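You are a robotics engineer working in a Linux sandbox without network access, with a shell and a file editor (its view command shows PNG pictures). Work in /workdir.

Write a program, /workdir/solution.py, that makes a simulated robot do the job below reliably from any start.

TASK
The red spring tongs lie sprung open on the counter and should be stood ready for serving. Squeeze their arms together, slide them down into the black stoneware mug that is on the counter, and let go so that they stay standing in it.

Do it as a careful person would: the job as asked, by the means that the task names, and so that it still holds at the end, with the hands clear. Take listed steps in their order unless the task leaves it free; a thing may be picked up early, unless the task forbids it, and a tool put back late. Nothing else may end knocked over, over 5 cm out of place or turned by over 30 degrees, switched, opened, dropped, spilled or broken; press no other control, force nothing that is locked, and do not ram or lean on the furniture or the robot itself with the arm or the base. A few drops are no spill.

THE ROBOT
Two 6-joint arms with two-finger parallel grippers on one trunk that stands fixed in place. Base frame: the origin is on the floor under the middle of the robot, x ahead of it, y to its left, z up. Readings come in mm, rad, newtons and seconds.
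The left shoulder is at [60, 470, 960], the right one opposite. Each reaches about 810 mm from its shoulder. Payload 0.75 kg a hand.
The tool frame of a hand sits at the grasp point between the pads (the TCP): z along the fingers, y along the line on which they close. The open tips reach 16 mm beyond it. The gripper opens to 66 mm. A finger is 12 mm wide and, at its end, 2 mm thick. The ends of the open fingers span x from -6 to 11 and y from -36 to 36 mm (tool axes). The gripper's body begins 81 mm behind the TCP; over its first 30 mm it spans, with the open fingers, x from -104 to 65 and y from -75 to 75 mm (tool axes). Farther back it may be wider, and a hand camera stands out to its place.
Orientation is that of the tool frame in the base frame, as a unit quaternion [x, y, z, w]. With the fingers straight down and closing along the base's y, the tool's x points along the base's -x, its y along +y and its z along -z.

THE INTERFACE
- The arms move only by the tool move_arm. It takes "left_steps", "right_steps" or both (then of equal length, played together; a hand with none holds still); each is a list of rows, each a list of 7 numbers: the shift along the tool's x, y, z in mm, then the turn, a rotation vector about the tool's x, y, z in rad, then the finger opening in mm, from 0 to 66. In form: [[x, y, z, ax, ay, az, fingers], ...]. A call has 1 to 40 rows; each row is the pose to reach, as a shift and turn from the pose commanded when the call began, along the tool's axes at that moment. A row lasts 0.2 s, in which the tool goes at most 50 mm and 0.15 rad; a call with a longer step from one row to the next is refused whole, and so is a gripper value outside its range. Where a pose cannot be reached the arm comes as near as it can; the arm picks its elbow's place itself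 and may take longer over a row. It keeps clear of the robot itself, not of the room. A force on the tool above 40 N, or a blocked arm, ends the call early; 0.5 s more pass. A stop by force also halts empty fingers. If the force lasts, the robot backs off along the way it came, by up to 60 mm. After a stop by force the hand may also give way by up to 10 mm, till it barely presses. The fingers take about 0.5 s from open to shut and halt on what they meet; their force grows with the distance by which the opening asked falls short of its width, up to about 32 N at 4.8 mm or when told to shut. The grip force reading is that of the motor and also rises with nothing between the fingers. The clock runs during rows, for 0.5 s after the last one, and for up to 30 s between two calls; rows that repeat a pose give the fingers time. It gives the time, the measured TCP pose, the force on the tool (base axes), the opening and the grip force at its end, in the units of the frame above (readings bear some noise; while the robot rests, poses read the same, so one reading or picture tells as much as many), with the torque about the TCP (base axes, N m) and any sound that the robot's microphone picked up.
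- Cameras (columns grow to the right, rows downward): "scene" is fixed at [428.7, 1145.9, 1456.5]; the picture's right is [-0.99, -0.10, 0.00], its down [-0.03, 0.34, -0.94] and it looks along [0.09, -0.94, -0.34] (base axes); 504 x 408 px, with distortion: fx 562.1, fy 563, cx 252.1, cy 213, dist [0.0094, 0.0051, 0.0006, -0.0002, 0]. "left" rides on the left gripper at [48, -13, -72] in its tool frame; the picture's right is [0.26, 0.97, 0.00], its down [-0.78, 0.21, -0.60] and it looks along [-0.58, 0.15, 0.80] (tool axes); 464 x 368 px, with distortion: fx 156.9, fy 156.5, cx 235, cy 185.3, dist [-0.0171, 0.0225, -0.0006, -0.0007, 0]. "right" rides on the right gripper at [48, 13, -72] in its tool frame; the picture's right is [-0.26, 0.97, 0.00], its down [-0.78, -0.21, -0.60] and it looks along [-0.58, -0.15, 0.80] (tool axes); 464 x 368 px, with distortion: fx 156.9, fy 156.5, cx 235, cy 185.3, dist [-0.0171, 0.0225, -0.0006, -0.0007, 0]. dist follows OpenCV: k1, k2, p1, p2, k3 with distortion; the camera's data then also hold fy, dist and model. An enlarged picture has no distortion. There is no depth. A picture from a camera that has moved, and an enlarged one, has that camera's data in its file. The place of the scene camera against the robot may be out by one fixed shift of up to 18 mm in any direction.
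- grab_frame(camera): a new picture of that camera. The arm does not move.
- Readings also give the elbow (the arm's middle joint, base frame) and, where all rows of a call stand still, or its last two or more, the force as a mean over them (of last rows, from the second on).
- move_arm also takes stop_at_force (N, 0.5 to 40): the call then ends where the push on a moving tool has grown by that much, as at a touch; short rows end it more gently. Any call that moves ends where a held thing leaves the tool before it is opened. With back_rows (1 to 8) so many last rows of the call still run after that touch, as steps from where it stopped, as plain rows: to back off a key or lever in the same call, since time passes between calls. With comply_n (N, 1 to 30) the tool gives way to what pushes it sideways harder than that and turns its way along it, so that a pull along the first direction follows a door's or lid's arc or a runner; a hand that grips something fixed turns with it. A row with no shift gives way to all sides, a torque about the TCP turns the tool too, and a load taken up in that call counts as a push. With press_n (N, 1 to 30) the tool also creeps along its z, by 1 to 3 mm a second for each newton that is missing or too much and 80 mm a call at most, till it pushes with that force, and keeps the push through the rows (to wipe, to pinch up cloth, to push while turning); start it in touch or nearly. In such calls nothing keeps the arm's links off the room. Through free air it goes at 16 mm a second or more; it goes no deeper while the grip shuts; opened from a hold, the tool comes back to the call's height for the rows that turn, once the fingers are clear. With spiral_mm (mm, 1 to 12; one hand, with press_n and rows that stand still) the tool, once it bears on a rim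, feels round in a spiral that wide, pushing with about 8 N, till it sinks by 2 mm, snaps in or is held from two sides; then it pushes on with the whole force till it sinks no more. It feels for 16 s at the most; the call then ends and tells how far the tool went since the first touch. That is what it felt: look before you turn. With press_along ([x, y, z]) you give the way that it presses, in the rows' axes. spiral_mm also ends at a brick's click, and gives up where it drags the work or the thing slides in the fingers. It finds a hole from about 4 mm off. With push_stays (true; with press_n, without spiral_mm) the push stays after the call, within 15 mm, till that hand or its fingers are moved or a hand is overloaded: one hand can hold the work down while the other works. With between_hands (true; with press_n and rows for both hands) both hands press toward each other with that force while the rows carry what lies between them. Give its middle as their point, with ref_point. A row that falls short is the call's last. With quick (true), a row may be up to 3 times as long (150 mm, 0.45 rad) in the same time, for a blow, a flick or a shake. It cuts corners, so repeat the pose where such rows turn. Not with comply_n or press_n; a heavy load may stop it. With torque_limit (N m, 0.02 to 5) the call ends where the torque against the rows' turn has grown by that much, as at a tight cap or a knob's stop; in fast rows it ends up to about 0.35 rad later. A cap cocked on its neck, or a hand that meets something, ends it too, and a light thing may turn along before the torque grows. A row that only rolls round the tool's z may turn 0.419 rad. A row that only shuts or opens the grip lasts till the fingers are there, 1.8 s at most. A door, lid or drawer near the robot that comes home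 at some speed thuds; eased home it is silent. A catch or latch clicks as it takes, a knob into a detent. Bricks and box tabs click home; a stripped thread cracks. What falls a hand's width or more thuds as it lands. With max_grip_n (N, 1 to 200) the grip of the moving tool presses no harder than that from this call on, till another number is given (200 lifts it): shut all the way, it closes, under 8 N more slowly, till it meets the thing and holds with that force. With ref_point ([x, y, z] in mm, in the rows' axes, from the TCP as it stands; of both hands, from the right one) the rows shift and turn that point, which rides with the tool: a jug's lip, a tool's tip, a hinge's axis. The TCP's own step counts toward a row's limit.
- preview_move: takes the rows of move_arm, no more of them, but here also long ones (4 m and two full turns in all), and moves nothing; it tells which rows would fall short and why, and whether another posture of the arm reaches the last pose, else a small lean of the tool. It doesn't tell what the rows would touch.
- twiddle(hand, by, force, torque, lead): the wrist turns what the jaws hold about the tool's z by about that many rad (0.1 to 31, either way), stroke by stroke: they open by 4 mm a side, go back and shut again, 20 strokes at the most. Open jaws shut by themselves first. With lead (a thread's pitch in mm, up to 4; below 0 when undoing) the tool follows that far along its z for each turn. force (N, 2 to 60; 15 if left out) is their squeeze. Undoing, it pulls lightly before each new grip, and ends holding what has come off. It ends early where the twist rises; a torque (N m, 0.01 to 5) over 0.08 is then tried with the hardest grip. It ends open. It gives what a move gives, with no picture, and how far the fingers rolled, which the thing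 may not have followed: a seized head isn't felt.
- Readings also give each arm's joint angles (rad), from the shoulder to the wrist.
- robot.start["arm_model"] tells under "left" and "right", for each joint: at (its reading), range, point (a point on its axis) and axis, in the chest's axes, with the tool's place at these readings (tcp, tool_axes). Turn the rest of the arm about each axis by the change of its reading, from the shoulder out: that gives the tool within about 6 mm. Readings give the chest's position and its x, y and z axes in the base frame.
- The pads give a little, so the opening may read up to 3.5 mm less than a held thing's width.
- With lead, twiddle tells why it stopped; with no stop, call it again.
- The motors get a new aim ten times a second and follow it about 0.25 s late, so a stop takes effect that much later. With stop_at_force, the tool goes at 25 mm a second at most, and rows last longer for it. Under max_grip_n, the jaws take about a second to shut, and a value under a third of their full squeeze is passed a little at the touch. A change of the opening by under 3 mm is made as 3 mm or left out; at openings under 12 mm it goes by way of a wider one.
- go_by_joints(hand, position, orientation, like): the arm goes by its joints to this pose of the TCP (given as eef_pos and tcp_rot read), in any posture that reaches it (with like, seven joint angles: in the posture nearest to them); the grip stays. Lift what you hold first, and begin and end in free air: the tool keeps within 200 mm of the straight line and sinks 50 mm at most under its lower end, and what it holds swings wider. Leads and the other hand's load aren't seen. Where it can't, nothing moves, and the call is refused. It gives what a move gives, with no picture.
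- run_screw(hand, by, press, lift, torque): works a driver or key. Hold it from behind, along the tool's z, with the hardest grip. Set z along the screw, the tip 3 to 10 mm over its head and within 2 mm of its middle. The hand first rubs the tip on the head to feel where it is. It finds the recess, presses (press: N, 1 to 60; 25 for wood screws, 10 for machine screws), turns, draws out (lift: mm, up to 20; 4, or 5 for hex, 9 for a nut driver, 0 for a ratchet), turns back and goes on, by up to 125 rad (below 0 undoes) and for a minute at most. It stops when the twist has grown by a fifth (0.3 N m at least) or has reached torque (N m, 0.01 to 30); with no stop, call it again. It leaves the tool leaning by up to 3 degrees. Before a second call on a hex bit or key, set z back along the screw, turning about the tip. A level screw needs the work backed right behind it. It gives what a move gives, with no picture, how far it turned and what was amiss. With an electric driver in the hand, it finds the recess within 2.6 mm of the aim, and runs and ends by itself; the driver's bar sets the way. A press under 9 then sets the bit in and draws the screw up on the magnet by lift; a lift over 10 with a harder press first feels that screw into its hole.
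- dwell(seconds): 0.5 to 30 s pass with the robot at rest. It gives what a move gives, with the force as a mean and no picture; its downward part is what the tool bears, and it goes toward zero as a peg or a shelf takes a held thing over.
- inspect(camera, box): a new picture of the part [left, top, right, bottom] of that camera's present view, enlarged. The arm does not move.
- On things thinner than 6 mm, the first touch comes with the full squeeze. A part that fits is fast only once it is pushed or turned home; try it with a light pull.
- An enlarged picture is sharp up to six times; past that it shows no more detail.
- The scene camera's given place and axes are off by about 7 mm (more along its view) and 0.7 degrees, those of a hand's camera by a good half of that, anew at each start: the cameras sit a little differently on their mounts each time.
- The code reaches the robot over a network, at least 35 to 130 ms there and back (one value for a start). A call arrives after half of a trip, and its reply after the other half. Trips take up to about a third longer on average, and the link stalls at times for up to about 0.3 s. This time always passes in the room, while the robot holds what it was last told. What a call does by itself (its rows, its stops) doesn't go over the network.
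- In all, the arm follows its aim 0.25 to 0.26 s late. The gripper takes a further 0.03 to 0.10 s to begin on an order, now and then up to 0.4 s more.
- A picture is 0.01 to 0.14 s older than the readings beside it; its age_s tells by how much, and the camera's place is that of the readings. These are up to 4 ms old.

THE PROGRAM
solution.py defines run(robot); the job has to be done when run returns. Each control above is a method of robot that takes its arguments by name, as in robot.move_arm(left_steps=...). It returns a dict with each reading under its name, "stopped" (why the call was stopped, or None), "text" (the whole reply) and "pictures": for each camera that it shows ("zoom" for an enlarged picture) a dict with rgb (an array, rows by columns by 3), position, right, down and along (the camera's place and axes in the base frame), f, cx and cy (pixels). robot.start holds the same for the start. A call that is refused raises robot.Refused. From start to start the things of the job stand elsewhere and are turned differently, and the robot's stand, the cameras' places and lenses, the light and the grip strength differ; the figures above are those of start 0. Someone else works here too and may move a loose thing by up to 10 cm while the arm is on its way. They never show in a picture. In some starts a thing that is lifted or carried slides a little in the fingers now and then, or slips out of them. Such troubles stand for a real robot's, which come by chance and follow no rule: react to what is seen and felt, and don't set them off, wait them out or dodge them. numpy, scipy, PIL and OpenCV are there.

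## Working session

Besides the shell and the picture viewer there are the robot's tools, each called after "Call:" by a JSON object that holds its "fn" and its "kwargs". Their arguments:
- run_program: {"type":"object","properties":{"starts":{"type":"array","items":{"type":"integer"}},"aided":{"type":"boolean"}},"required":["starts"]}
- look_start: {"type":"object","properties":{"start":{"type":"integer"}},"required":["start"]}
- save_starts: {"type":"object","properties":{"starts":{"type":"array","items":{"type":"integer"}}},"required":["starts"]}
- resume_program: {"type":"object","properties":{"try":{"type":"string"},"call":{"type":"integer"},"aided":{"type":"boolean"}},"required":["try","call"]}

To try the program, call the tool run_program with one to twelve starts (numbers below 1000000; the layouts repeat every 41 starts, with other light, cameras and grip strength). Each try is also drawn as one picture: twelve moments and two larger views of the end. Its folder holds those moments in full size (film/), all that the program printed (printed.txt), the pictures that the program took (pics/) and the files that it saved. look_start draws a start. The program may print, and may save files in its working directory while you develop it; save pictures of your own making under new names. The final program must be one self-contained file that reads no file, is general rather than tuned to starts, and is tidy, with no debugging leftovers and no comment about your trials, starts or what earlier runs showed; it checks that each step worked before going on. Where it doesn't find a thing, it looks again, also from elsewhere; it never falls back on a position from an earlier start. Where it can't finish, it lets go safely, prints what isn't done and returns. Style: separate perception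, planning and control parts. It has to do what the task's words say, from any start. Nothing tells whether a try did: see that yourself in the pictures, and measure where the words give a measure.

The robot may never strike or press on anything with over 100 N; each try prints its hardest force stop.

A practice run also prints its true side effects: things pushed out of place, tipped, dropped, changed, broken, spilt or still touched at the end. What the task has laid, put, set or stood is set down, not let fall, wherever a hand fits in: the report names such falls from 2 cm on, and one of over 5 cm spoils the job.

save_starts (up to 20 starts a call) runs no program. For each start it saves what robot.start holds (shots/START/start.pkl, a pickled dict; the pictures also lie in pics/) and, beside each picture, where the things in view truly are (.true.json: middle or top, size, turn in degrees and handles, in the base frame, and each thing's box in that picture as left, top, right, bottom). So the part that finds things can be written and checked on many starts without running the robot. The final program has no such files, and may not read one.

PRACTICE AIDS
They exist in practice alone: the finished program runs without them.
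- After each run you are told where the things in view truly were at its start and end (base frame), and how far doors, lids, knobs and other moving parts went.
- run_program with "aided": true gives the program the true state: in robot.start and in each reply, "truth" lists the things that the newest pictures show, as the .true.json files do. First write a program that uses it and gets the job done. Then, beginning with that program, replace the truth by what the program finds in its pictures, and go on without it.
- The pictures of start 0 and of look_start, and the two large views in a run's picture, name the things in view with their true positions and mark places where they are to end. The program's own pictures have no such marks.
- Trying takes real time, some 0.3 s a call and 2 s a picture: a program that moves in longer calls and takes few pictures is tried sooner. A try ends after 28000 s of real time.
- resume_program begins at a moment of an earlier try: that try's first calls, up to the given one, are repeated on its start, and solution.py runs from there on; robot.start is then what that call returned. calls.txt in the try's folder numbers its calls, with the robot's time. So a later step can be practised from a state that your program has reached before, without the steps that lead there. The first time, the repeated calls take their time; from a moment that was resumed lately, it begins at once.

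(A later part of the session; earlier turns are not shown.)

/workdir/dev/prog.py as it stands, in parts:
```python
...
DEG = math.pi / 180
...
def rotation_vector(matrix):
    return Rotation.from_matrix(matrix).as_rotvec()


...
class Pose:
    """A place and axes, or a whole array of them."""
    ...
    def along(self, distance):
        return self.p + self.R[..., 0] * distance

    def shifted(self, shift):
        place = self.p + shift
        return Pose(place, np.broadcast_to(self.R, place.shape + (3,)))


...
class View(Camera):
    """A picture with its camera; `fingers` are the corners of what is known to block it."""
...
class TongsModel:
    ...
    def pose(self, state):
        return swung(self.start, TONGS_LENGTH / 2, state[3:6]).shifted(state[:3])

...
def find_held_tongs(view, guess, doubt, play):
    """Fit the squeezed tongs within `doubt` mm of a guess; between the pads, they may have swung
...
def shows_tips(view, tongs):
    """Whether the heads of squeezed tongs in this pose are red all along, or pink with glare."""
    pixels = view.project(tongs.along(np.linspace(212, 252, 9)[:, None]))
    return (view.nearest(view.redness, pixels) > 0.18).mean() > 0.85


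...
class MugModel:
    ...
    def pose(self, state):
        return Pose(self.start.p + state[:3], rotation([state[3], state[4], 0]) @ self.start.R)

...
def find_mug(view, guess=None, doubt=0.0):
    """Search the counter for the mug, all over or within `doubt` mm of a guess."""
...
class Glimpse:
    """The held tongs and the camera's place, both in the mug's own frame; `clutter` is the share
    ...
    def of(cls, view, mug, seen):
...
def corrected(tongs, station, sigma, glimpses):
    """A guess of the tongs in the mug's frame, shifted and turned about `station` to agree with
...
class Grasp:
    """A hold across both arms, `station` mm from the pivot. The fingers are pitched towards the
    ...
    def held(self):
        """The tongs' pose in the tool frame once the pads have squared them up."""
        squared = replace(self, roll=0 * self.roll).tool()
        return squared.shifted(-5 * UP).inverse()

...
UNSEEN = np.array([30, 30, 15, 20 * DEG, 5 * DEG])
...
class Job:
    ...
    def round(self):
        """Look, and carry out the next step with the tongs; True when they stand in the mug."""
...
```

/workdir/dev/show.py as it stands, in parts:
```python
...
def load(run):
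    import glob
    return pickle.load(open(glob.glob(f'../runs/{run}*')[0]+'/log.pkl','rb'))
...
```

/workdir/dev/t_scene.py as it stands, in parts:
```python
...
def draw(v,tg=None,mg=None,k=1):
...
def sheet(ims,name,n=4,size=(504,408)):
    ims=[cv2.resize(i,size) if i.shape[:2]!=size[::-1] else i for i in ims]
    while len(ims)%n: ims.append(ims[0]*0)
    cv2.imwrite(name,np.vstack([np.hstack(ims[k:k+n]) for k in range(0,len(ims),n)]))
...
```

```bash
cd /workdir; cat src/d_control.py; cat dev/show.py; ls runs/035_start36 runs/036_start36; cat runs/035_start36/calls.txt | sed -n 40,80p | cut -c1-200
```

```text
# ======================================================================================
# Control
# ======================================================================================

HANDS = ("left", "right")
OPEN = 66.0
SQUEEZED = (6.0, 22.0)
STILL = [0.0] * 6
# A joint trails its command by its play, and hangs below it by its sag.
PLAY = np.array([3, 15, 7, 3.5, 4.5, 3]) * 1e-3
SAG = np.array([0, 20, 9, 0, 1, 0]) * 1e-3


class Setback(Exception):
    """A step did not work out; the job goes on from a fresh look."""


class Rig:
    """The robot with its latest readings, its arms and its cameras."""

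    def __init__(self, robot):
        self.robot, self.reading = robot, robot.start
        self.arms = {hand: Arm(self, hand, robot.start["arm_model"][hand]) for hand in HANDS}
        self.cameras = {name: Camera(picture) for name, picture in robot.start["pictures"].items()}
        for hand, arm in self.arms.items():
            self.cameras[hand] = self.cameras[hand].moved(arm.tool.inverse())

    def call(self, control, **arguments):
        try:
            return getattr(self.robot, control)(**arguments)
        except self.robot.Refused as refusal:
            raise Setback(f"{control} was refused ({refusal})") from refusal

    def move(self, hand, rows, **options):
        """Play rows; gives the reason if they were stopped."""
        self.reading = self.call("move_arm", **{hand + "_steps": rows}, **options)
        return self.reading["stopped"]

    def look(self, name, around=None, margin=0.0):
        """A new picture; given points, an enlarged one of them and `margin` mm round them."""
        camera, fingers = self.cameras[name], []
        if name in self.arms:
            camera, fingers = camera.moved(self.arms[name].tool), self.arms[name].fingers()
        box = None if around is None else camera.box(np.asarray(around), margin)
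        if box is None:
            return View(self.call("grab_frame", camera=name)["pictures"][name], fingers)
        return View(self.call("inspect", camera=name, box=box)["pictures"]["zoom"], fingers)


class Arm:
    """Moves one arm along paths of joints, leading each joint by its play and sag."""

    def __init__(self, rig, hand, model):
        self.rig, self.hand = rig, hand
        self.kinematics = Kinematics(model, np.array(rig.reading["chest position"], float))
        self.lead = np.zeros(6)
        self.opening = OPEN
        self.held = None

    @property
    def joints(self):
        return self.kinematics.joints(self.rig.reading[self.hand + "_joint angles"])

    @property
    def tool(self):
        return Pose(np.array(self.rig.reading[self.hand + "_eef_pos"], float),
                    Rotation.from_quat(self.rig.reading[self.hand + "_tcp_rot"]).as_matrix())

    @property
    def gap(self):
        return self.rig.reading[self.hand + "_finger_gap"]

    @property
    def squeezing(self):
        return SQUEEZED[0] < self.gap < SQUEEZED[1]

    def fingers(self):
        return [self.tool.place((FINGER + (0, self.gap / 2, 0)) * (1, side, 1)) for side in (-1, 1)]

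    def balls(self):
        return self.kinematics.balls(self.joints, self.held)

    def follow(self, path, pace=25.0):
        """Go through joint waypoints at `pace` mm a row. Friction alone can cause a force stop,
        so the first one is answered by going on more slowly."""
        for pace in (pace, pace / 2):
            stopped = self._play(path, pace)
            if self.held is not None and not self.squeezing:
                raise Setback("the tongs slipped out of the fingers")
            if not stopped:
                return
            path = path[np.abs(path - self.joints).max(1).argmin():]
        raise Setback(f"the {self.hand} arm was stopped ({stopped})")

    def line(self, goal, pace=25.0):
        """Go straight to a tool pose."""
        start = self.tool
        spin = rotation_vector(start.R.T @ goal.R)
        count = int(max(np.linalg.norm(goal.p - start.p) / 10, np.linalg.norm(spin) / 0.05)) + 1
        share = np.linspace(0, 1, count + 1)[1:, None]
        path = self.kinematics.inverse(Pose(start.p + share * (goal.p - start.p),
                                            start.R @ rotation(share * spin)))
        if np.abs(np.diff(np.vstack([self.joints, path]), axis=0)).max() > 1:
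            raise Setback(f"the {self.hand} arm has no straight way there")
        self.follow(path, pace)

    def touch_down(self):
        """Creep straight down until the hand or what it holds bears lightly on something."""
        self.rig.move(self.hand, [STILL + [self.opening]] * 12,
                      press_n=4, press_along=(-UP @ self.tool.R).tolist())

    def grip(self, opening, rows=1):
        """Open or shut the fingers evenly over so many rows, going on after any stop."""
        self.opening = opening
        for _ in range(3):
            openings = np.r_[np.linspace(self.gap, opening, rows + 1)[1:], opening, opening]
            if not self.rig.move(self.hand, [STILL + [o] for o in openings.clip(0, OPEN).tolist()]):
                return

    def _commands(self, path):
        """The joints to command now and all along a path, in fine steps."""
        corners = np.vstack([self.joints, path])
        commands = [corners[0] + self.lead - SAG]
        for a, b in zip(corners, corners[1:]):
            count = int(np.abs(b - a).max() / 0.01) + 1
            for i in range(1, count + 1):
                self.lead = np.clip(self.lead + 3 * (b - a) / count, -PLAY, PLAY)
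                commands.append(a + (b - a) * i / count + self.lead - SAG)
        return np.array(commands)

    def _play(self, path, pace):
        commands = self._commands(path)
        poses = self.kinematics.forward(commands)
        steps = poses[:-1].inverse() @ poses[1:]
        rows = np.maximum(np.linalg.norm(steps.p, axis=1), 330 * np.linalg.norm(
            rotation_vector(steps.R), axis=1)) / pace
        rows = np.r_[0, np.cumsum(rows + 1e-6)]
        marks = np.r_[np.linspace(0, rows[-1], math.ceil(rows[-1]) + 1), rows[-1], rows[-1]]
        poses = self.kinematics.forward(np.array([np.interp(marks, rows, c) for c in commands.T]).T)
        for first in range(0, len(marks) - 1, 40):
            steps = poses[first].inverse() @ poses[first + 1:first + 41]
            stopped = self.rig.move(self.hand, np.c_[
                steps.p, rotation_vector(steps.R), np.full(len(steps.p), self.opening)].tolist())
            if stopped:
                return stopped
        return None
from t_scene import *
def load(run):
    import glob
    return pickle.load(open(glob.glob(f'../runs/{run}*')[0]+'/log.pkl','rb'))
def view_at(L,i):
    n,k,o=L[i]; cam=k['camera']; pic=list(o['pictures'].values())[0] if n=='inspect' else o['pictures'][cam]
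    r=[x[2] for x in L[:i+1] if 'left_eef_pos' in x[2]][-1]; f=[]
    if cam!='scene':
        t=Pose(np.array(r[cam+'_eef_pos']),Rotation.from_quat(r[cam+'_tcp_rot']).as_matrix())
        f=[t.place((FINGER+(0,r[cam+'_finger_gap']/2,0))*(1,s,1)) for s in (-1,1)]
    return View(pic,f)
def drawn(L,i,k=1):
    v=view_at(L,i); tg=mg=None; txt=f'{i} {L[i][1]["camera"]}'
    for name,a,p,match,sp in L[i][2].get('fits',[]):
        s=Sighting(None if p is None else Pose(*p),match,sp); txt+=f' {name.split("_")[1][:4]} {match:.2f}'
        if 'mug' in name: mg=s
        else: tg=s
    im=draw(v,tg,mg,k); cv2.putText(im,txt,(5,15),0,0.5,(0,255,0),1); return im
if __name__=='__main__':
    ims=[]; k=int(sys.argv[1]); n=int(sys.argv[2])
    for a in sys.argv[3:]:
        run,idx=a.split(':'); L=load(run)
        for i in idx.split(','): ims.append(drawn(L,int(i),k))
    sheet(ims,'../m.png',n,(464*k,374*k))
runs/035_start36:
calls.txt
film
film.png
pics
printed.txt
solution.py

runs/036_start36:
calls.txt
dump.pkl
film
film.png
pics
printed.txt
solution.py
40 76.5 s grab_frame
41 82.9 s move_arm
42 83.1 s grab_frame
43 86.4 s move_arm
44 86.5 s grab_frame
45 88.0 s move_arm
46 88.1 s grab_frame
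47 89.6 s move_arm
48 89.7 s grab_frame
49 91.2 s move_arm
50 91.3 s grab_frame
51 92.7 s move_arm
52 95.7 s move_arm
53 97.4 s move_arm
54 99.6 s move_arm
55 107.7 s move_arm
56 113.5 s move_arm
57 113.7 s inspect
58 118.7 s move_arm
59 118.8 s inspect
60 122.8 s move_arm
61 123.0 s inspect
62 126.4 s move_arm
63 126.5 s inspect
64 129.1 s move_arm
65 129.2 s inspect
66 131.1 s move_arm
67 131.2 s inspect
68 133.7 s move_arm
69 133.8 s inspect
70 136.3 s move_arm
71 142.1 s move_arm
72 144.6 s move_arm
73 150.4 s move_arm
74 150.5 s inspect
75 154.7 s move_arm
76 154.8 s inspect
77 158.0 s move_arm
78 158.1 s inspect
79 158.4 s inspect
80 158.8 s grab_frame
```

```bash
cd /workdir; cat src/c_plan.py
```

```text
# ======================================================================================
# Planning
# ======================================================================================

# Balls (x, y, z, radius) that cover the open hand, in the tool frame, and the squeezed tongs
# with room for them to swing between the pads.
FINGER_BALLS = np.array([(2, side * y, z, r) for side in (-1, 1)
                         for y, z, r in ((35, 10, 7), (42, -15, 17), (48, -48, 26))], float)
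BODY_BALLS = np.array([(0, 60, -97, 27), (0, -60, -97, 27), (0, 25, -100, 33), (0, -25, -100, 33),
                       (50, 0, -78, 20), (-93, 0, -124, 33), (-10, 0, -140, 40),
                       (-5, 0, -190, 42)], float)
HAND_BALLS = np.vstack([FINGER_BALLS, BODY_BALLS])
TONGS_BALLS = np.array([(x, 0, 0, 16) for x in np.linspace(-8, TONGS_LENGTH - 14, 8)]
                       + [(5, 0, -50, 12), (5, 0, 50, 12), (240, 0, -60, 12), (240, 0, 60, 12)])
HANDLE_REACH, HANDLE_TOP = 90.0, 80.0

# Free room: above what stands on the counter, before the things at its back, under the racks.
CLEAR_Z, BACK_X, RACK_X, RACK_Z, CEILING_Z = 1025.0, 735.0, 690.0, 1240.0, 1450.0
LAYING_X = 610.0

HOVER = 45.0
ENTRY_HEIGHT = MUG_HEIGHT + 45
RELAY_COST = 7.0
COMPASS = turn(2, np.arange(0, 360, 30) * DEG)[..., 0]


def short_of(value, wanted, scale, least=-np.inf):
    """A cost that grows as a value falls below what is wanted, and is endless below `least`."""
    return np.where(value >= least, (np.maximum(wanted - value, 0) / scale) ** 2, np.inf)


class Kinematics:
    """An arm with a spherical wrist. Joints are signed as on the right arm; the wrist's bend
    is kept positive, so that each pose has one posture."""
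    USED = [0, 1, 3, 4, 5, 6]

    def __init__(self, model, chest):
        points = np.array(model["point"], float)
        mirror = np.sign(model["axis"][0][2])
        upper, facing = points[3] - points[1], mirror * model["at"][0]
        self.shoulder = points[1] + chest
        self.upper = np.linalg.norm(upper)
        self.fore = np.linalg.norm(points[5] - points[3])
        self.hand = np.linalg.norm(model["tcp"] - points[5])
        self.crank = math.atan2(upper @ turn(2, facing)[:, 0], upper[2]) - model["at"][1]
        self.signs = np.array([mirror, 1, 1, mirror, 1, mirror])
        self.limits = np.array(model["range"], float)[self.USED]

    def joints(self, angles):
        return np.array(angles, float)[self.USED] * self.signs

    def chain(self, q):
        """Elbow, wrist and tool pose."""
        waist = turn(2, q[..., 0])
        elbow = self.shoulder + self.upper * (waist @ turn(1, q[..., 1] + self.crank))[..., 2]
        forearm = waist @ turn(1, q[..., 1] + q[..., 2])
        wrist = elbow + self.fore * forearm[..., 2]
        axes = forearm @ turn(2, q[..., 3]) @ turn(1, q[..., 4]) @ turn(2, q[..., 5])
        return elbow, wrist, Pose(wrist + self.hand * axes[..., 2], axes)

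    def forward(self, q):
        return self.chain(q)[2]

    def inverse(self, pose):
        """Joints for tool poses; out of reach, the elbow comes out straight."""
        wrist = pose.p - self.hand * pose.R[..., 2] - self.shoulder
        bend = np.arccos(np.clip(((wrist ** 2).sum(-1) - self.upper ** 2 - self.fore ** 2)
                                 / (2 * self.upper * self.fore), -1, 1))
        lean = (np.arctan2(np.hypot(wrist[..., 0], wrist[..., 1]), wrist[..., 2])
                - np.arctan2(self.fore * np.sin(bend), self.upper + self.fore * np.cos(bend)))
        waist = np.arctan2(wrist[..., 1], wrist[..., 0])
        rest = np.swapaxes(turn(2, waist) @ turn(1, lean + bend), -1, -2) @ pose.R
        return np.stack([waist, lean - self.crank, bend + self.crank,
                         np.arctan2(rest[..., 1, 2], rest[..., 0, 2]),
                         np.arccos(np.clip(rest[..., 2, 2], -1, 1)),
                         np.arctan2(rest[..., 2, 1], -rest[..., 2, 0])], -1)

    def spare(self, q):
        """How far the joints are from their limits, and the elbow and wrist from straight."""
        return (np.minimum(q - self.limits[:, 0], self.limits[:, 1] - q).min(-1),
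                q[..., 2] - self.crank, q[..., 4])

    def strain(self, q):
        limit, elbow, wrist = self.spare(q)
        return (short_of(limit, 0.3, 0.12, 0.06) + short_of(elbow, 0.85, 0.2, 0.36)
                + short_of(wrist, 0.65, 0.18, 0.28))

    def balls(self, q, held=None):
        """Centres and radii of balls round the hand, the forearm and any tongs that it holds."""
        elbow, wrist, tool = self.chain(q)
        share = np.linspace(0, 0.8, 5)[:, None]
        centres = [tool.place(HAND_BALLS[:, :3]),
                   elbow[..., None, :] * (1 - share) + wrist[..., None, :] * share]
        radii = [HAND_BALLS[:, 3], np.full(5, 38.0)]
        if held is not None:
            centres.append((tool @ held).place(TONGS_BALLS[:, :3]))
            radii.append(TONGS_BALLS[:, 3])
        return np.concatenate(centres, -2), np.concatenate(radii)


def cylinder_gap(centres, radii, foot, radius, height):
    aside = np.linalg.norm((centres - foot)[..., :2], axis=-1) - radius
    above = centres[..., 2] - foot[2] - height
    return (np.hypot(np.maximum(aside, 0), np.maximum(above, 0))
            + np.minimum(np.maximum(aside, above), 0) - radii).min(-1)


def mug_cost(centres, radii, mug, wanted):
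    """Cost of coming near the mug's body, or near wherever its handle may point."""
    body = cylinder_gap(centres, radii, mug, MUG_RADIUS, MUG_HEIGHT)
    handle = cylinder_gap(centres, radii, mug, HANDLE_REACH, HANDLE_TOP)
    return short_of(body, wanted, wanted / 2, 4) + short_of(handle, wanted / 2, 12)


def room_gaps(centres, radii):
    """Least distances of balls to the things on the counter, and to those behind and overhead."""
    x, z = centres[..., 0] + radii, centres[..., 2]
    behind = np.minimum(BACK_X - x, np.maximum(RACK_X - x, RACK_Z - z - radii))
    return (z - radii - CLEAR_Z).min(-1), np.minimum(behind, CEILING_Z - z - radii).min(-1)


def ball_gap(centres, radii, others):
    """Least distance between two groups of balls; the first may be a whole array of groups."""
    places, sizes = others
    squares = (centres ** 2).sum(-1)[..., None] - 2 * centres @ places.T + (places ** 2).sum(-1)
    return ((np.sqrt(np.maximum(squares, 0)) - sizes).min(-1) - radii).min(-1)


def neighbour_gap(outline, neighbours):
    """Least distance, seen from above, from the points of an outline to those of other things."""
    gaps = np.linalg.norm((outline[..., None, :] - neighbours)[..., :2], axis=-1)
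    return gaps.min((-1, -2), initial=np.inf)


@dataclass(frozen=True)
class Grasp:
    """A hold across both arms, `station` mm from the pivot. The fingers are pitched towards the
    tips and rolled about the tongs; a flipped hand has its camera on the tips' side."""
    station: float
    pitch: float
    roll: float
    flip: float

    def __getitem__(self, index):
        return Grasp(self.station[index], self.pitch[index], self.roll[index], self.flip[index])

    def width(self, spread):
        """The opening of the fingers across both arms at this spread."""
        return 2 * (ARM_ROOT + self.station * spread + ARM_HALF_THICKNESS) / np.cos(self.roll)

    def snug(self):
        """The opening at which the fingers all but touch the open arms."""
        return self.width(SPREAD_OPEN) + 4

    def tool(self):
        """The tool's pose in the frame of the lying tongs, its tips just off the counter.
        A rolled hand keeps its lower finger the nearer to them."""
        axes = turn(0, self.roll) @ turn(1, math.pi - self.pitch) @ turn(2, self.flip)
        tips = [(x, y, 16) for x in (-6, 11) for y in (-34, 34)]
        lowest = (tips @ axes[..., 2, :, None])[..., 0].min(-1)
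        height = 6 - TONGS_HALF_HEIGHT - lowest
        return Pose(np.stack([self.station - height * np.tan(self.pitch),
                              (9 - height) * np.tan(self.roll), height], -1), axes)

    def held(self):
        """The tongs' pose in the tool frame once the pads have squared them up."""
        squared = replace(self, roll=0 * self.roll).tool()
        return squared.shifted(-5 * UP).inverse()

    def cost(self, best_station=120):
        body = self.held().inverse().place(BODY_BALLS[:, :3])
        over_tongs = (body[..., 2] - BODY_BALLS[:, 3] - TONGS_HALF_HEIGHT).min(-1)
        bite = TONGS_HALF_HEIGHT + SLEEVE[1][1] - self.snug() * np.abs(np.sin(self.roll))
        return (((self.station - best_station) / 16) ** 2 + (self.pitch / (30 * DEG)) ** 2
                + (self.roll / (8 * DEG)) ** 2 + short_of(over_tongs, 22, 9, 3)
                + short_of(bite, 12, 3, 3.5))


class Step(Enum):
    STAND = "stand the tongs in the mug"
    RELAY = "lay them down for the other hand"
    DRAG = "drag them to where they can be taken"
    TOPPLE = "roll them off their side"


@dataclass(frozen=True)
class Plan:
    """What a hand is to do next with the lying tongs; `shift` is its move if it pushes them."""
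    step: Step
    hand: str
    grasp: Grasp
    shift: np.ndarray = None


def cheapest(options):
    """The best of some (cost, plan) pairs, or None if none can be carried out."""
    options = [option for option in options if np.isfinite(option[0])]
    return min(options, key=lambda option: option[0])[1] if options else None


def backed_off(tool, distance):
    return tool.shifted(-tool.R[..., 2] * distance)


def upright(mug, bearing, lean, height):
    """Tongs with their tips `height` above the mug's foot, for a hand that points along
    `bearing`; a positive lean tips their top away from that hand."""
    axes = turn(2, bearing) @ turn(1, math.pi / 2 + lean) @ turn(0, math.pi)
    centring = turn(2, bearing)[..., 0] * (-0.35 * MUG_HEIGHT * np.tan(lean))[..., None]
    return Pose(mug + UP * height + centring - axes[..., 0] * TONGS_LENGTH, axes)


class Planner:
    """Chooses grasps, laying spots, viewpoints and ways by their cost; `edge` is the x at which
    the counter begins."""

    def __init__(self, arms):
        self.arms, self.edge = arms, None
        self.grasps = Grasp(*grid([93.0, 105.0, 120.0, 133.0, 145.0], np.arange(-45, 46, 5) * DEG,
                                  np.arange(-14, 15, 7) * DEG, [0, math.pi]))
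        self.grasps = self.grasps[np.isfinite(self.grasps.cost())]

    def counter_cost(self, hand, tool, mug):
        """Cost of bringing the hand down to these tool poses at the counter."""
        arm = self.arms[hand]
        low, high = arm.inverse(tool), arm.inverse(backed_off(tool, HOVER))
        jump = np.where(np.abs(low - high).max(-1) < 0.8, 0, np.inf)
        return (np.maximum(arm.strain(low), arm.strain(high)) + jump
                + mug_cost(tool.place(HAND_BALLS[:, :3]), HAND_BALLS[:, 3], mug, 30))

    def insertion(self, hand, held, mug, bearings=np.arange(-150, 151, 6) * DEG):
        """Least cost, bearing and lean of standing the tongs in the mug, for each hold."""
        arm = self.arms[hand]
        bearing, lean = grid(bearings, np.arange(-16, 9, 4) * DEG)
        tool = held.inverse() if held.p.ndim == 1 else held.inverse()[:, None]
        high = arm.inverse(upright(mug, bearing, lean, ENTRY_HEIGHT) @ tool)
        bottom = upright(mug, bearing, lean, MUG_FLOOR) @ tool
        low = arm.inverse(bottom)
        leaving = arm.inverse(backed_off(bottom, 70))
        jump = np.maximum(np.abs(low - high), np.abs(low - leaving)).max(-1)
        body = bottom.place(BODY_BALLS[:, :3])
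        cost = (np.maximum(arm.strain(high), arm.strain(low)) + 0.3 * arm.strain(leaving)
                + short_of(-jump, -0.5, 0.3, -1.1) + np.abs(lean) / (1.5 * DEG)
                + mug_cost(body, BODY_BALLS[:, 3], mug, 20)
                + short_of((body[..., 2] - BODY_BALLS[:, 3]).min(-1) - COUNTER_Z, 40, 15, 15)
                + short_of(room_gaps(body, BODY_BALLS[:, 3])[1], 0, 15))
        best = cost.argmin(-1)
        return cost.min(-1), bearing[best], lean[best]

    def finishing_costs(self, hand, mug):
        """The insertion's cost for each grasp; the roll makes no difference to it."""
        kinds = np.c_[self.grasps.station, self.grasps.pitch, self.grasps.flip]
        kinds, index = np.unique(kinds, axis=0, return_inverse=True)
        held = Grasp(kinds[:, 0], kinds[:, 1], np.zeros(len(kinds)), kinds[:, 2]).held()
        return self.insertion(hand, held, mug)[0][index.ravel()]

    def spots(self, mug, xs, ys):
        """Free places to lay the tongs, and their costs."""
        spots = lying(*grid(xs, ys, np.arange(0, 360, 15) * DEG))
        outline = spots.place(FOOTPRINT)
        inside = outline[..., 0].min(-1) - self.edge
        cost = (short_of(inside, 50, 20) + short_of(inside, 25, 5, -15)
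                + short_of(LAYING_X - outline[..., 0].max(-1), 25, 20, 0)
                + short_of(cylinder_gap(outline, 0, mug, HANDLE_REACH, HANDLE_TOP), 50, 20, 20))
        return spots[np.isfinite(cost)], cost[np.isfinite(cost)]

    def free_spots(self, mug):
        return self.spots(mug, np.arange(380, 561, 30.0), np.arange(-240, 361, 30.0))

    def relay_spots(self, taker, mug):
        """Places between the arms, each with the cost for `taker` to finish the job from there."""
        spots, cost = self.spots(mug, np.r_[380:460:10, 460:561:20], np.arange(-180, 181, 20.0))
        finish = self.finishing_costs(taker, mug) + self.grasps.cost()
        good = np.argsort(np.where(self.grasps.roll == 0, finish, np.inf))[:50]
        good = good[np.isfinite(finish[good])]
        if not len(good) or not len(cost):
            return spots[:0], cost[:0]
        taking = self.counter_cost(taker, spots[:, None] @ self.grasps[good].tool(), mug)
        cost = cost + (1.5 * taking + finish[good]).min(1)
        return spots[np.isfinite(cost)], cost[np.isfinite(cost)]

    def laying(self, hand, grasp, spots, spot_costs, mug):
        """Cost and tool pose of the best way to lay down the tongs held in this grasp."""
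        if not len(spot_costs):
            return np.inf, None
        rolls = np.array([-7, 0, 7]) * DEG
        tilted = Pose(UP * np.abs(np.sin(rolls))[:, None] * 34, turn(0, rolls))
        tools = spots[:, None] @ (tilted @ replace(grasp, roll=0.0).tool())
        cost = self.counter_cost(hand, tools, mug) + spot_costs[:, None] + (rolls / (6 * DEG)) ** 2
        best = np.unravel_index(cost.argmin(), cost.shape)
        return cost[best], tools[best]

    def taking_cost(self, hand, tools, mug, joints):
        """Cost of bringing the hand from its present joints down to these tool poses."""
        swing = np.abs(self.arms[hand].inverse(tools) - joints[hand]).max(-1)
        return self.counter_cost(hand, tools, mug) + swing

    def pushing_cost(self, hand, tools, tongs, shift, mug):
        """Cost of pushing the lying tongs by `shift`, with a hand that starts at `tools`."""
        outline = tongs.shifted(shift).place(FOOTPRINT)
        return (self.counter_cost(hand, tools.shifted(shift), mug)
                + short_of(outline[..., 0].min(-1) - self.edge, 20, 5)
                + short_of(cylinder_gap(outline, 0, mug, HANDLE_REACH, HANDLE_TOP), 10, 10))

    def plan(self, seen, mug, joints):
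        """The next step with the tongs as they were seen, or None if there is none."""
        if seen.on_side:
            return self.toppling(seen.pose, mug, joints)
        return self.taking(seen.pose, mug, joints) or self.dragging(seen.pose, mug, joints)

    def taking(self, tongs, mug, joints):
        """The cheapest way to pick up the tongs and get them into the mug."""
        tools, options = tongs @ self.grasps.tool(), []
        for hand in self.arms:
            taking = self.taking_cost(hand, tools, mug, joints) + self.grasps.cost()
            if not np.isfinite(taking).any():
                continue
            direct = taking + self.finishing_costs(hand, mug)
            options.append((direct.min(), Plan(Step.STAND, hand, self.grasps[direct.argmin()])))
            if direct.min() < taking.min() + RELAY_COST:
                continue
            spots, spot_costs = self.relay_spots(other_hand(hand), mug)
            for i in np.argsort(taking)[:24]:
                passing = self.laying(hand, self.grasps[i], spots, spot_costs, mug)[0]
                options.append((taking[i] + passing + RELAY_COST,
                                Plan(Step.RELAY, hand, self.grasps[i])))
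        return cheapest(options)

    def dragging(self, tongs, mug, joints):
        """The cheapest way to drag the tongs by their narrow end to where they can be taken."""
        grasps = Grasp(*grid([35.0, 55.0, 80.0], np.arange(-45, 46, 15) * DEG,
                             np.arange(-35, 36, 7) * DEG, [0, math.pi]))
        shifts = np.vstack([60 * COMPASS, 110 * COMPASS])[:, None]
        tools, options = tongs @ grasps.tool(), []
        for hand in self.arms:
            later = self.counter_cost(hand, tongs.shifted(shifts) @ self.grasps.tool(), mug)
            cost = (self.taking_cost(hand, tools, mug, joints) + grasps.cost(60)
                    + self.pushing_cost(hand, tools, tongs, shifts, mug)
                    + (later + self.grasps.cost()).min(1, keepdims=True)
                    + np.linalg.norm(shifts, axis=-1) / 50)
            way, grasp = np.unravel_index(cost.argmin(), cost.shape)
            if self.taking(tongs.shifted(shifts[way, 0]), mug, joints):
                options.append((cost.min(), Plan(Step.DRAG, hand, grasps[grasp], shifts[way, 0])))
        return cheapest(options)

    def toppling(self, tongs, mug, joints):
        """The cheapest way to roll the tongs off their side, pushing near their tips."""
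        grasps = Grasp(*grid(np.arange(110, 221, 22.0), np.arange(-45, 46, 15) * DEG, [0.0],
                             [0, math.pi]))
        tools, options = tongs @ grasps.tool(), []
        for hand, shift in product(self.arms, np.outer([-65, 65], tongs.R[:, 1])):
            cost = (self.taking_cost(hand, tools, mug, joints) - grasps.station / 30
                    + self.pushing_cost(hand, tools, tongs, shift, mug))
            options.append((cost.min(), Plan(Step.TOPPLE, hand, grasps[cost.argmin()], shift)))
        return cheapest(options)

    def sidestep(self, hand, tool, tongs, mug, neighbours):
        """The shift that takes the lying tongs away from what their tips might catch."""
        shifts = COMPASS[:, None] * np.array([[22], [45]])
        gaps = neighbour_gap(tongs.shifted(shifts).place(FOOTPRINT), neighbours)
        cost = (self.pushing_cost(hand, tool, tongs, shifts, mug) + short_of(gaps, 40, 3)).sum(1)
        return shifts[cost.argmin(), -1] * np.isfinite(cost.min())

    def lifted(self, hand, tool, rise, mug, held=None):
        """The tool lifted by about `rise`, and drawn in as far as the arm's reach asks."""
        arm = self.arms[hand]
        up, back = grid(rise * np.array([1, 0.8, 0.6, 0.4, 0.1]), [0, 20, 45, 75])
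        shifts = up[:, None] * UP + back[:, None] * unit((arm.shoulder - tool.p) * (1, 1, 0))
        q = arm.inverse(tool.shifted(shifts[:, None] * np.linspace(0, 1, 4)[:, None]))
        jump = np.abs(np.diff(q, axis=1)).max((1, 2))
        gap = cylinder_gap(*arm.balls(q[:, 1:], held), mug, HANDLE_REACH, MUG_HEIGHT).min(1)
        cost = (np.minimum(arm.strain(q[:, -1]), 100) + short_of(-jump, -0.15, 0.1)
                + short_of(up, rise, 15) + back / 25 + short_of(gap, 10, 10))
        return tool.shifted(shifts[cost.argmin()])

    def leaving(self, hand, tool, mug):
        """Where to draw the open hand back to, in the plane in which the tongs can lean."""
        arm = self.arms[hand]
        back = unit(np.cross(UP, tool.R[:, 1]))
        back *= -np.sign(back @ tool.R[:, 2])
        slope, length = grid(np.arange(10, 81, 10) * DEG, np.arange(60, 221, 20.0))
        shifts = length[:, None] * (np.cos(slope)[:, None] * back + np.sin(slope)[:, None] * UP)
        q = arm.inverse(tool.shifted(shifts[:, None] * np.linspace(0, 1, 7)[:, None]))
        jump = np.abs(np.diff(q, axis=1)).max((1, 2))
        centres, radii = arm.balls(q[:, -1])
        cost = (np.minimum(arm.strain(q[:, 1:]).max(1), 100) + short_of(-jump, -0.2, 0.1)
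                + short_of(ball_gap(centres, radii, standing_room(mug)), 10, 8)
                + short_of(room_gaps(centres, radii)[1], 0, 15) + length / 100
                + ((slope - 25 * DEG) / (30 * DEG)) ** 2)
        return tool.shifted(shifts[cost.argmin()])

    def viewpoint(self, hand, targets, distance, slope, bearings, others, unlike):
        """Joints that show the targets clear of the fingers and of `others`, or None.

        The camera looks down on the first target by about `slope`, along one of the bearings if
        it can, and across each of the directions `unlike`."""
        arm = self.arms[hand]
        bearing, dip, far = grid(np.arange(-180, 180, 6) * DEG,
                                 slope + np.arange(-12, 25, 12) * DEG,
                                 distance * np.array([0.85, 1, 1.2, 1.45, 1.75]))
        sight = turn(2, bearing) @ turn(1, math.pi / 2 + dip)
        axes = sight @ turn(1, 14 * DEG) @ turn(0, -6 * DEG * arm.signs[0])
        eyes = targets[0] - sight[..., 2] * far[:, None]
        q = arm.inverse(Pose(eyes - axes @ HAND_CAMERA, axes))
        centres, radii = arm.balls(q)
        low, behind = room_gaps(centres, radii)
        swing = np.abs(wrapped(bearing[:, None] - bearings)).min(1)
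        share = np.linspace(0.3, 1, 8)[:, None]
        in_sight = targets[:, None] * (1 - share) + eyes[:, None, None] * share
        cost = (arm.strain(q) + (swing / (30 * DEG)) ** 2 + ((dip - slope) / (14 * DEG)) ** 2
                + 6 * np.abs(far / distance - 1)
                + short_of(low, 30, 15, 0) + short_of(behind, 30, 15, 0)
                + short_of(ball_gap(centres, radii, others), 80, 20, 35)
                + short_of(ball_gap(in_sight, np.zeros(8), others), 30, 15).sum(1))
        for direction in unlike:
            across = np.linalg.norm(np.cross(sight[..., 2], direction), axis=1)
            cost += short_of(across, 0.65, 0.08, 0.25)
        return q[cost.argmin()] if np.isfinite(cost.min()) else None

    def parking(self, hand, camera):
        """Joints that fold the arm back from the counter, out of the fixed camera's sight."""
        arm = self.arms[hand]
        outward, reach = grid(np.array([-15, 0, 20, 45]) * DEG, [240.0, 300.0])
        waist = turn(2, -arm.signs[0] * outward)
        q = arm.inverse(Pose(arm.shoulder + waist[..., 0] * reach[:, None] + 220 * UP,
                             waist @ turn(1, 160 * DEG)))
        share = np.linspace(0, 1, 20)[:, None]
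        sight = camera + share * (np.r_[np.mean(SEARCH_X), 0, COUNTER_Z] - camera)
        gap = ball_gap(*arm.balls(q), (sight, 45 + 200 * share[:, 0]))
        return q[(short_of(gap, 60, 40) + np.abs(outward) + reach / 300).argmin()]

    def way_cost(self, hand, ways, held, mug, others):
        """Cost of ways through joints: near things, near the arm's limits, long or jerky."""
        arm = self.arms[hand]
        centres, radii = arm.balls(ways, held)
        low, behind = room_gaps(centres, radii)
        limit, elbow, wrist = arm.spare(ways)
        tool = arm.forward(ways)
        cost = (short_of(low, 10, 15) + short_of(low, COUNTER_Z + 40 - CLEAR_Z, 3)
                + short_of(behind, 10, 10) + short_of(ball_gap(centres, radii, others), 60, 8)
                + short_of(limit, 0.1, 0.01) + short_of(elbow, 0.5, 0.05)
                + short_of(wrist, 0.35, 0.03)
                + short_of(np.linalg.norm((tool.p - arm.shoulder)[..., :2], axis=-1), 230, 15))
        if mug is not None:
            cost += short_of(cylinder_gap(centres, radii, mug, HANDLE_REACH, MUG_HEIGHT), 30, 5)
        if held is not None:
            cost += short_of(tool.p[..., 0] - self.edge, 105, 30)
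        length = np.linalg.norm(np.diff(tool.p, axis=1), axis=-1).sum(1)
        return cost.mean(1) + length / 300 + 5 * (np.diff(ways, axis=1) ** 2).sum((1, 2))

    def way(self, hand, start, goal, held, mug, others):
        """Joint waypoints from start to goal, bent by a random search to keep clear of things."""
        t = np.linspace(0, 1, 25)[:, None]
        shapes = np.hstack([np.sin(k * math.pi * t) for k in (1, 2, 3)])
        straight = start + (goal - start) * t
        bend = np.zeros((3, 6))
        scatter = np.outer([1, 0.5, 0.25], [0.2, 0.25, 0.3, 0.3, 0.25, 0.3])
        random = np.random.default_rng(0)
        for _ in range(12):
            bends = np.concatenate([[bend], bend + scatter * random.normal(size=(120, 3, 6))])
            order = self.way_cost(hand, straight + shapes @ bends, held, mug, others).argsort()
            best = bends[order[:14]]
            bend, scatter = best.mean(0), 0.3 * scatter + 0.7 * best.std(0)
        return straight + shapes @ best[0]


def standing_room(mug):
    """Balls round all the room that tongs standing in the mug may take."""
    heights = np.array([90, 140, 190, 230.0])
    return mug + heights[:, None] * UP, 18 + heights * 0.42


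def joined(*groups):
    """Several groups of balls as one."""
    return tuple(np.concatenate(parts) for parts in zip(*groups))


def other_hand(hand):
    return "right" if hand == "left" else "left"
```

```bash
cd /workdir; ls runs/035_start36/pics | tail -50; cat runs/035_start36/printed.txt; cat dev/t_scene.py; python3 - <<'P'
import pickle,json
d=pickle.load(open('runs/036_start36/dump.pkl','rb'))
print(type(d), d.keys() if hasattr(d,'keys') else len(d))
print(d.get('truth'))
print(open('runs/035_start36/pics/073_zoom.json').read() if __import__('os').path.exists('runs/035_start36/pics/073_zoom.json') else '')
P
```

```text
087_zoom.json
087_zoom.png
094_zoom.json
094_zoom.png
096_zoom.json
096_zoom.png
098_zoom.json
098_zoom.png
099_zoom.json
099_zoom.png
101_scene.json
101_scene.png
102_left.json
102_left.png
103_zoom.json
103_zoom.png
104_right.json
104_right.png
105_zoom.json
105_zoom.png
107_left.json
107_left.png
108_zoom.json
108_zoom.png
109_scene.json
109_scene.png
110_zoom.json
110_zoom.png
112_left.json
112_left.png
113_scene.json
113_scene.png
114_zoom.json
114_zoom.png
116_left.json
116_left.png
117_zoom.json
117_zoom.png
118_scene.json
118_scene.png
120_left.json
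120_left.png
121_scene.json
121_scene.png
122_zoom.json
122_zoom.png
124_left.json
124_left.png
125_scene.json
125_scene.png
The left hand is to lay them down for the other hand.
The right hand is to stand the tongs in the mug.
Starting over: the tongs moved away from under the hand.
The right hand is to stand the tongs in the mug.
Not done: the tongs were not stood in the mug, because the mug was not found.
import sys,pickle,json,time
exec(open('prog.py').read())
def truth_of(T):
    T={t['name']:t for t in T}; m=tg=None
    if 'fat mug' in T: m=np.array(T['fat mug']['top'])-[0,0,4]
    elif 'stoneware mug' in T:
        y=np.radians(T['stoneware mug']['yaw']); m=np.array(T['stoneware mug']['centre'])-17*np.array([np.cos(y),np.sin(y),0]); m[2]=920
    if 'tongs' in T and 'handles' in T['tongs']:
        t=T['tongs']; R=turn(2,np.radians(t['yaw'])); tg=Pose(np.array(t['handles'][0])-R[:,0]*93.5,R)
    return tg,m
def draw(v,tg=None,mg=None,k=1):
    im=cv2.resize(np.clip(v.rgb[:,:,::-1],0,255).astype(np.uint8),None,fx=k,fy=k,interpolation=cv2.INTER_CUBIC)
    c=cv2.resize(v.clear,None,fx=k,fy=k)>0.5; im[cv2.morphologyEx(c.astype(np.uint8),cv2.MORPH_GRADIENT,np.ones((2,2)))>0]=(255,128,0)
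    def dots(P,col):
        for u in v.project(P):
            if abs(u).max()<3000: cv2.circle(im,(int((u[0]+.5)*k),int((u[1]+.5)*k)),0,col,-1)
    if tg is not None and tg.pose is not None:
        pl,_,_=TongsModel(tg.pose,tg.spread).outline(v,np.zeros(7)); dots(pl(np.zeros(7)),(0,255,0))
    if mg is not None and mg.pose is not None:
        P,_=MugModel.contour(mg.pose.inverse().place([v.eye]),48); dots(mg.pose.place(P[0]),(0,255,255))
    return im
def sheet(ims,name,n=4,size=(504,408)):
    ims=[cv2.resize(i,size) if i.shape[:2]!=size[::-1] else i for i in ims]
    while len(ims)%n: ims.append(ims[0]*0)
    cv2.imwrite(name,np.vstack([np.hstack(ims[k:k+n]) for k in range(0,len(ims),n)]))
if __name__=='__main__':
    ims=[]
    for i in range(31):
        s=pickle.load(open(f'../shots/{i}/start.pkl','rb'))
        tg,m=truth_of(sum([json.load(open(f'../shots/{i}/pics/000_{c}.true.json'))['things'] for c in ('scene','left','right')],[]))
        v=View(s['pictures']['scene']); t0=time.time(); a=find_lying_tongs(v); t1=time.time(); b=find_mug(v); t2=time.time()
        ta='none' if a.pose is None else f"{a.match:.2f} {np.round(a.pose.along(130)-tg.along(130))} {wrapped(heading_of(a.pose)-heading_of(tg))/DEG:.0f} sp {a.spread:.3f}"
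        tb='none' if b.pose is None else f"{b.match:.2f} {np.round(b.pose.p-m)} dark {mouth_darkness(v,b.pose.p[None])[0]:.2f}"
        print(i,'tongs',ta,'| mug',tb,f'{t1-t0:.1f} {t2-t1:.1f}')
        ims.append(draw(v,a,b))
    for k in range(3): sheet(ims[k*12:k*12+12],f'../sheet{k}.png')
<class 'tuple'> 2Traceback (most recent call last):
  File "<stdin>", line 4, in <module>
AttributeError: 'tuple' object has no attribute 'get'
```

```bash
cd /workdir/dev; cat > t_36.py <<'P'
from t_scene import *
from PIL import Image
def pic(n,d='../runs/035_start36/pics'):
    import glob
    f=glob.glob(f'{d}/{n:03d}_*.json')[0]; j=json.load(open(f)); j['rgb']=np.array(Image.open(f[:-5]+'.png').convert('RGB')); return j
d=pickle.load(open('../runs/036_start36/dump.pkl','rb'))
for x in d: print(str(x)[:1500])
print({k:v for k,v in pic(73).items() if k!='rgb'})
P
python3 t_36.py; cat ../runs/036_start36/solution.py
```

```text
{'stopped': None, 'text': "clock: 113.5\nleft_eef_pos: [485.6, 142.5, 1192.7]\nleft_tcp_rot: [0.569, 0.675, -0.337, 0.328]\nleft_force: [-21.2, 9.2, -13.0]\nleft_mean force: [-20.34, 8.72, -12.32]\nleft_moment: [0.27, 0.16, -0.19]\nleft_finger_gap: 65.7\nleft_gripper_force: 0.0\nleft_joint angles: [0.374, 0.34, 0.0, 0.955, 0.866, 1.381, -0.988]\nleft_elbow: [205.0, 412.9, 1223.1]\nright_eef_pos: [540.7, -124.7, 1184.2]\nright_tcp_rot: [0.763, -0.081, 0.638, 0.065]\nright_force: [-1.9, -3.9, 0.8]\nright_mean force: [-1.95, -3.56, 0.23]\nright_moment: [0.12, 0.09, 0.06]\nright_finger_gap: 10.7\nright_gripper_force: 24.8\nright_joint angles: [0.929, 0.44, 0.0, 1.086, -1.356, 1.152, -1.698]\nright_elbow: [169.0, -323.8, 1206.0]\nleft joints allow a turn about the tool's z of: [1.92, -4.014]\nchest position: [-0.0, 0.1, 959.8]\nchest axes: [[1.0, 0.0, 0.0], [0.0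, 1.0, 0.0], [0.0, 0.0, 1.0]]", 'clock': 113.5, 'left_eef_pos': [485.6, 142.5, 1192.7], 'left_tcp_rot': [0.569, 0.675, -0.337, 0.328], 'left_force': [-21.2, 9.2, -13.0], 'left_mean force': [-20.34, 8.72, -12.32], 'left_moment': [0.27, 0.16, -0.19], 'left_finger_gap': 65.7, 'left_gripper_force': 0.0, 'left_joint angles': [0.374, 0.34, 0.0, 0.955, 0.866, 1.381, -0.988], 'left_elbow': [205.0, 412.9, 1223.1], 'right_eef_pos': [540.7, -124.7, 1184.2], 'right_tcp_rot': [0.763, -0.081, 0.638, 0.065], 'right_force': [-1.9, -3.9, 0.8], 'right_mean force': [-1.95, -3.56, 0.23], 'right_moment': [0.12, 0.09, 0.06], 'right_finger_gap': 
[{'stopped': None, 'text': 'taken', 'taken': '', 'truth': [{'name': 'tongs', 'centre': [554.0, -146.0, 1177.0], 'size': [269.0, 45.0, 30.0], 'yaw': 112.0, 'tilt': 81, 'foot_top_z': [1040.0, 1314.0], 'handles': [[561.0, -139.0, 1211.0]]}, {'name': 'stoneware mug', 'centre': [556.0, -122.0, 966.0], 'size': [140.0, 101.0, 92.0], 'yaw': 17.0, 'tilt': 0, 'foot_top_z': [920.0, 1012.0]}, {'name': 'turner', 'centre': [808.0, 29.0, 1098.0], 'size': [76.0, 13.0, 343.0], 'yaw': 169.0, 'tilt': 18, 'foot_top_z': [923.0, 1273.0]}, {'name': 'wooden spoon', 'centre': [855.0, -19.0, 1102.0], 'size': [50.0, 13.0, 343.0], 'yaw': 180.0, 'tilt': 11, 'foot_top_z': [933.0, 1272.0]}, {'name': 'utensil crock', 'centre': [855.0, 30.0, 1028.0], 'size': [138.0, 131.0, 201.0], 'yaw': 180.0, 'tilt': 0, 'foot_top_z': [928.0, 1129.0]}, {'name': 'whisk', 'centre': [869.0, 71.0, 1079.0], 'size': [40.0, 40.0, 296.0], 'yaw': 180.0, 'tilt': 11, 'foot_top_z': [929.0, 1230.0]}, {'name': 'whisk', 'centre': [899.0, 26.0, 1080.0], 'size': [40.0, 40.0, 296.0], 'yaw': -178.0, 'tilt': 10, 'foot_top_z': [930.0, 1229.0]}, {'name': 'woven trivet', 'centre': [850.0, 30.0, 924.0], 'size': [170.0, 170.0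, 8.0], 'yaw': 180.0, 'tilt': 0, 'foot_top_z': [920.0, 928.0]}, {'name': 'juice glass', 'centre': [790.0, -190.0, 1545.0], 'size': [68.0, 65.0, 90.0], 'yaw': -10.0, 'tilt': 0, 'foot_top_z': [1500.0, 1590.0]}], 'pictures': {'left': {'position': array([ 461.8,  226.2, 1194. ]), 'right': array([ 0.9212,  0.2599, -0.2898]), 'down':
{'position': [461.8, 226.3, 1193.9], 'right': [0.9211, 0.26, -0.2898], 'down': [0.2747, 0.0935, 0.9569], 'along': [0.276, -0.961, 0.0148], 'f': 238.8, 'cx': 224.9, 'cy': 262.3, 'age_s': 0.028}
import pickle
def run(robot):
    s=dict(robot.start)
    g=[robot.grab_frame(camera=c) for c in ('left','scene')]
    pickle.dump((s,g),open('dump.pkl','wb'))
    print({k:v for k,v in s.items() if 'eef' in k or 'rot' in k or 'gap' in k})
    for x in g:
        for t in x.get('truth',[]):
            if t['name'] in('tongs','fat mug'): print(t)
```

```bash
cd /workdir/dev; cat > t_36.py <<'P'
from t_scene import *
from PIL import Image
np.set_printoptions(precision=1,suppress=True)
def pic(n,d='../runs/035_start36/pics'):
    import glob
    f=glob.glob(f'{d}/{n:03d}_*.json')[0]; j=json.load(open(f)); j['rgb']=np.array(Image.open(f[:-5]+'.png').convert('RGB')); return j
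s,g=pickle.load(open('../runs/036_start36/dump.pkl','rb'))
tool=Pose(np.array(s['right_eef_pos']),Rotation.from_quat(s['right_tcp_rot']).as_matrix())
best=None
for pitch in np.arange(-45,46,5):
  for flip in (0,math.pi):
    h=Grasp(np.array(133.),np.array(pitch*DEG),np.array(0.),np.array(flip)).held(); t=tool@h
    if best is None or t.R[2,0]<best[0]: best=(t.R[2,0],pitch,flip,h)
print(best[:3]); held=best[3]; t=tool@held; print('tips',t.along(260),'pivot',t.along(0))
mugp=np.r_[t.along(260)[:2],920]
ims=[];gl=[];tongs=None
for n in (73,75,78,80):
    v=View(pic(n)); print(n,'eye',v.eye)
    m=find_mug(v,mugp,130); print(' mug',m.match,m.pose.p,np.degrees(rotation_vector(m.pose.R)))
    for name,seen in (('free',find_held_tongs(v,tool@held,60,48*DEG)),('near',None if tongs is None else find_held_tongs(v,m.pose@tongs,36,12*DEG))):
        if seen is None or seen.pose is None: print(' ',name,None); continue
        G=Glimpse.of(v,m.pose,seen); print(' ',name,round(seen.match,2),'tips',G.tongs.along(260),'pivot',G.tongs.along(0),'showstips',shows_tips(v,seen.pose),'clutter',G.clutter); use=seen,G
    f,mis=corrected((tool@held).shifted(-mugp),133.,UNSEEN,[*gl,use[1]]); print('  fit tips',f.along(260),'pivot',f.along(0),'misfit',mis)
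    if mis<50 and use[0].match>0.3: gl.append(use[1]); tongs=f
    ims.append(draw(v,use[0],m,2))
sheet(ims,'../m.png',2,(900,740))
P
python3 t_36.py
```

```text
(np.float64(-0.9999838155196347), np.int64(10), 0)
tips [ 543.9 -124.8 1055.7] pivot [ 544.7 -126.1 1315.7]
73 eye [ 461.8  226.3 1193.9]
 mug 0.625 [ 574.8 -228.   907.8] [1.6 2.2 0. ]
  free 0.66 tips [-35.6 110.7 173.7] pivot [  6.9  70.4 427. ] showstips True clutter 0.05
  near None
  fit tips [-25.1  69.  162.5] pivot [  6.1  68.9 420.7] misfit 10.794771646216374
75 eye [ 108.   179.3 1267.8]
 mug 0.6770833333333334 [ 476.2 -161.9  920.1] [-4.   3.9  0. ]
  free 0.64 tips [ -3.4  -7.6 119.5] pivot [ 38.2 -36.8 374.5] showstips True clutter 0.0
  near None
  fit tips [-14.3   6.  138.1] pivot [  3.4  20.4 397.1] misfit 114.65415066741461
78 eye [ 371.6  150.1 1269.7]
 mug 0.65625 [ 562.8 -199.8  898.3] [ 0.8 -0.3  0. ]
  free 0.76 tips [-40.7  57.9 178.6] pivot [  1.4  62.  435.2] showstips True clutter 0.05
  near 0.76 tips [-40.5  57.5 178.6] pivot [  1.6  61.8 435.1] showstips True clutter 0.05
  fit tips [-21.3  32.6 158.5] pivot [  0.7  65.6 415.5] misfit 39.11685905973753
80 eye [ 461.8  225.2 1192.4]
 mug 0.6041666666666666 [ 580.1 -223.6  907.1] [3.4 1.4 0. ]
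  free 0.74 tips [-39.1 114.1 168.9] pivot [ -1.6 120.4 426.1] showstips True clutter 0.05
  near 0.63 tips [-36.6 106.2 168.7] pivot [  4.2  97.1 425.3] showstips True clutter 0.05
  fit tips [-21.4  36.5 157.8] pivot [ -1.1  79.3 413.4] misfit 60.09322321274469
```

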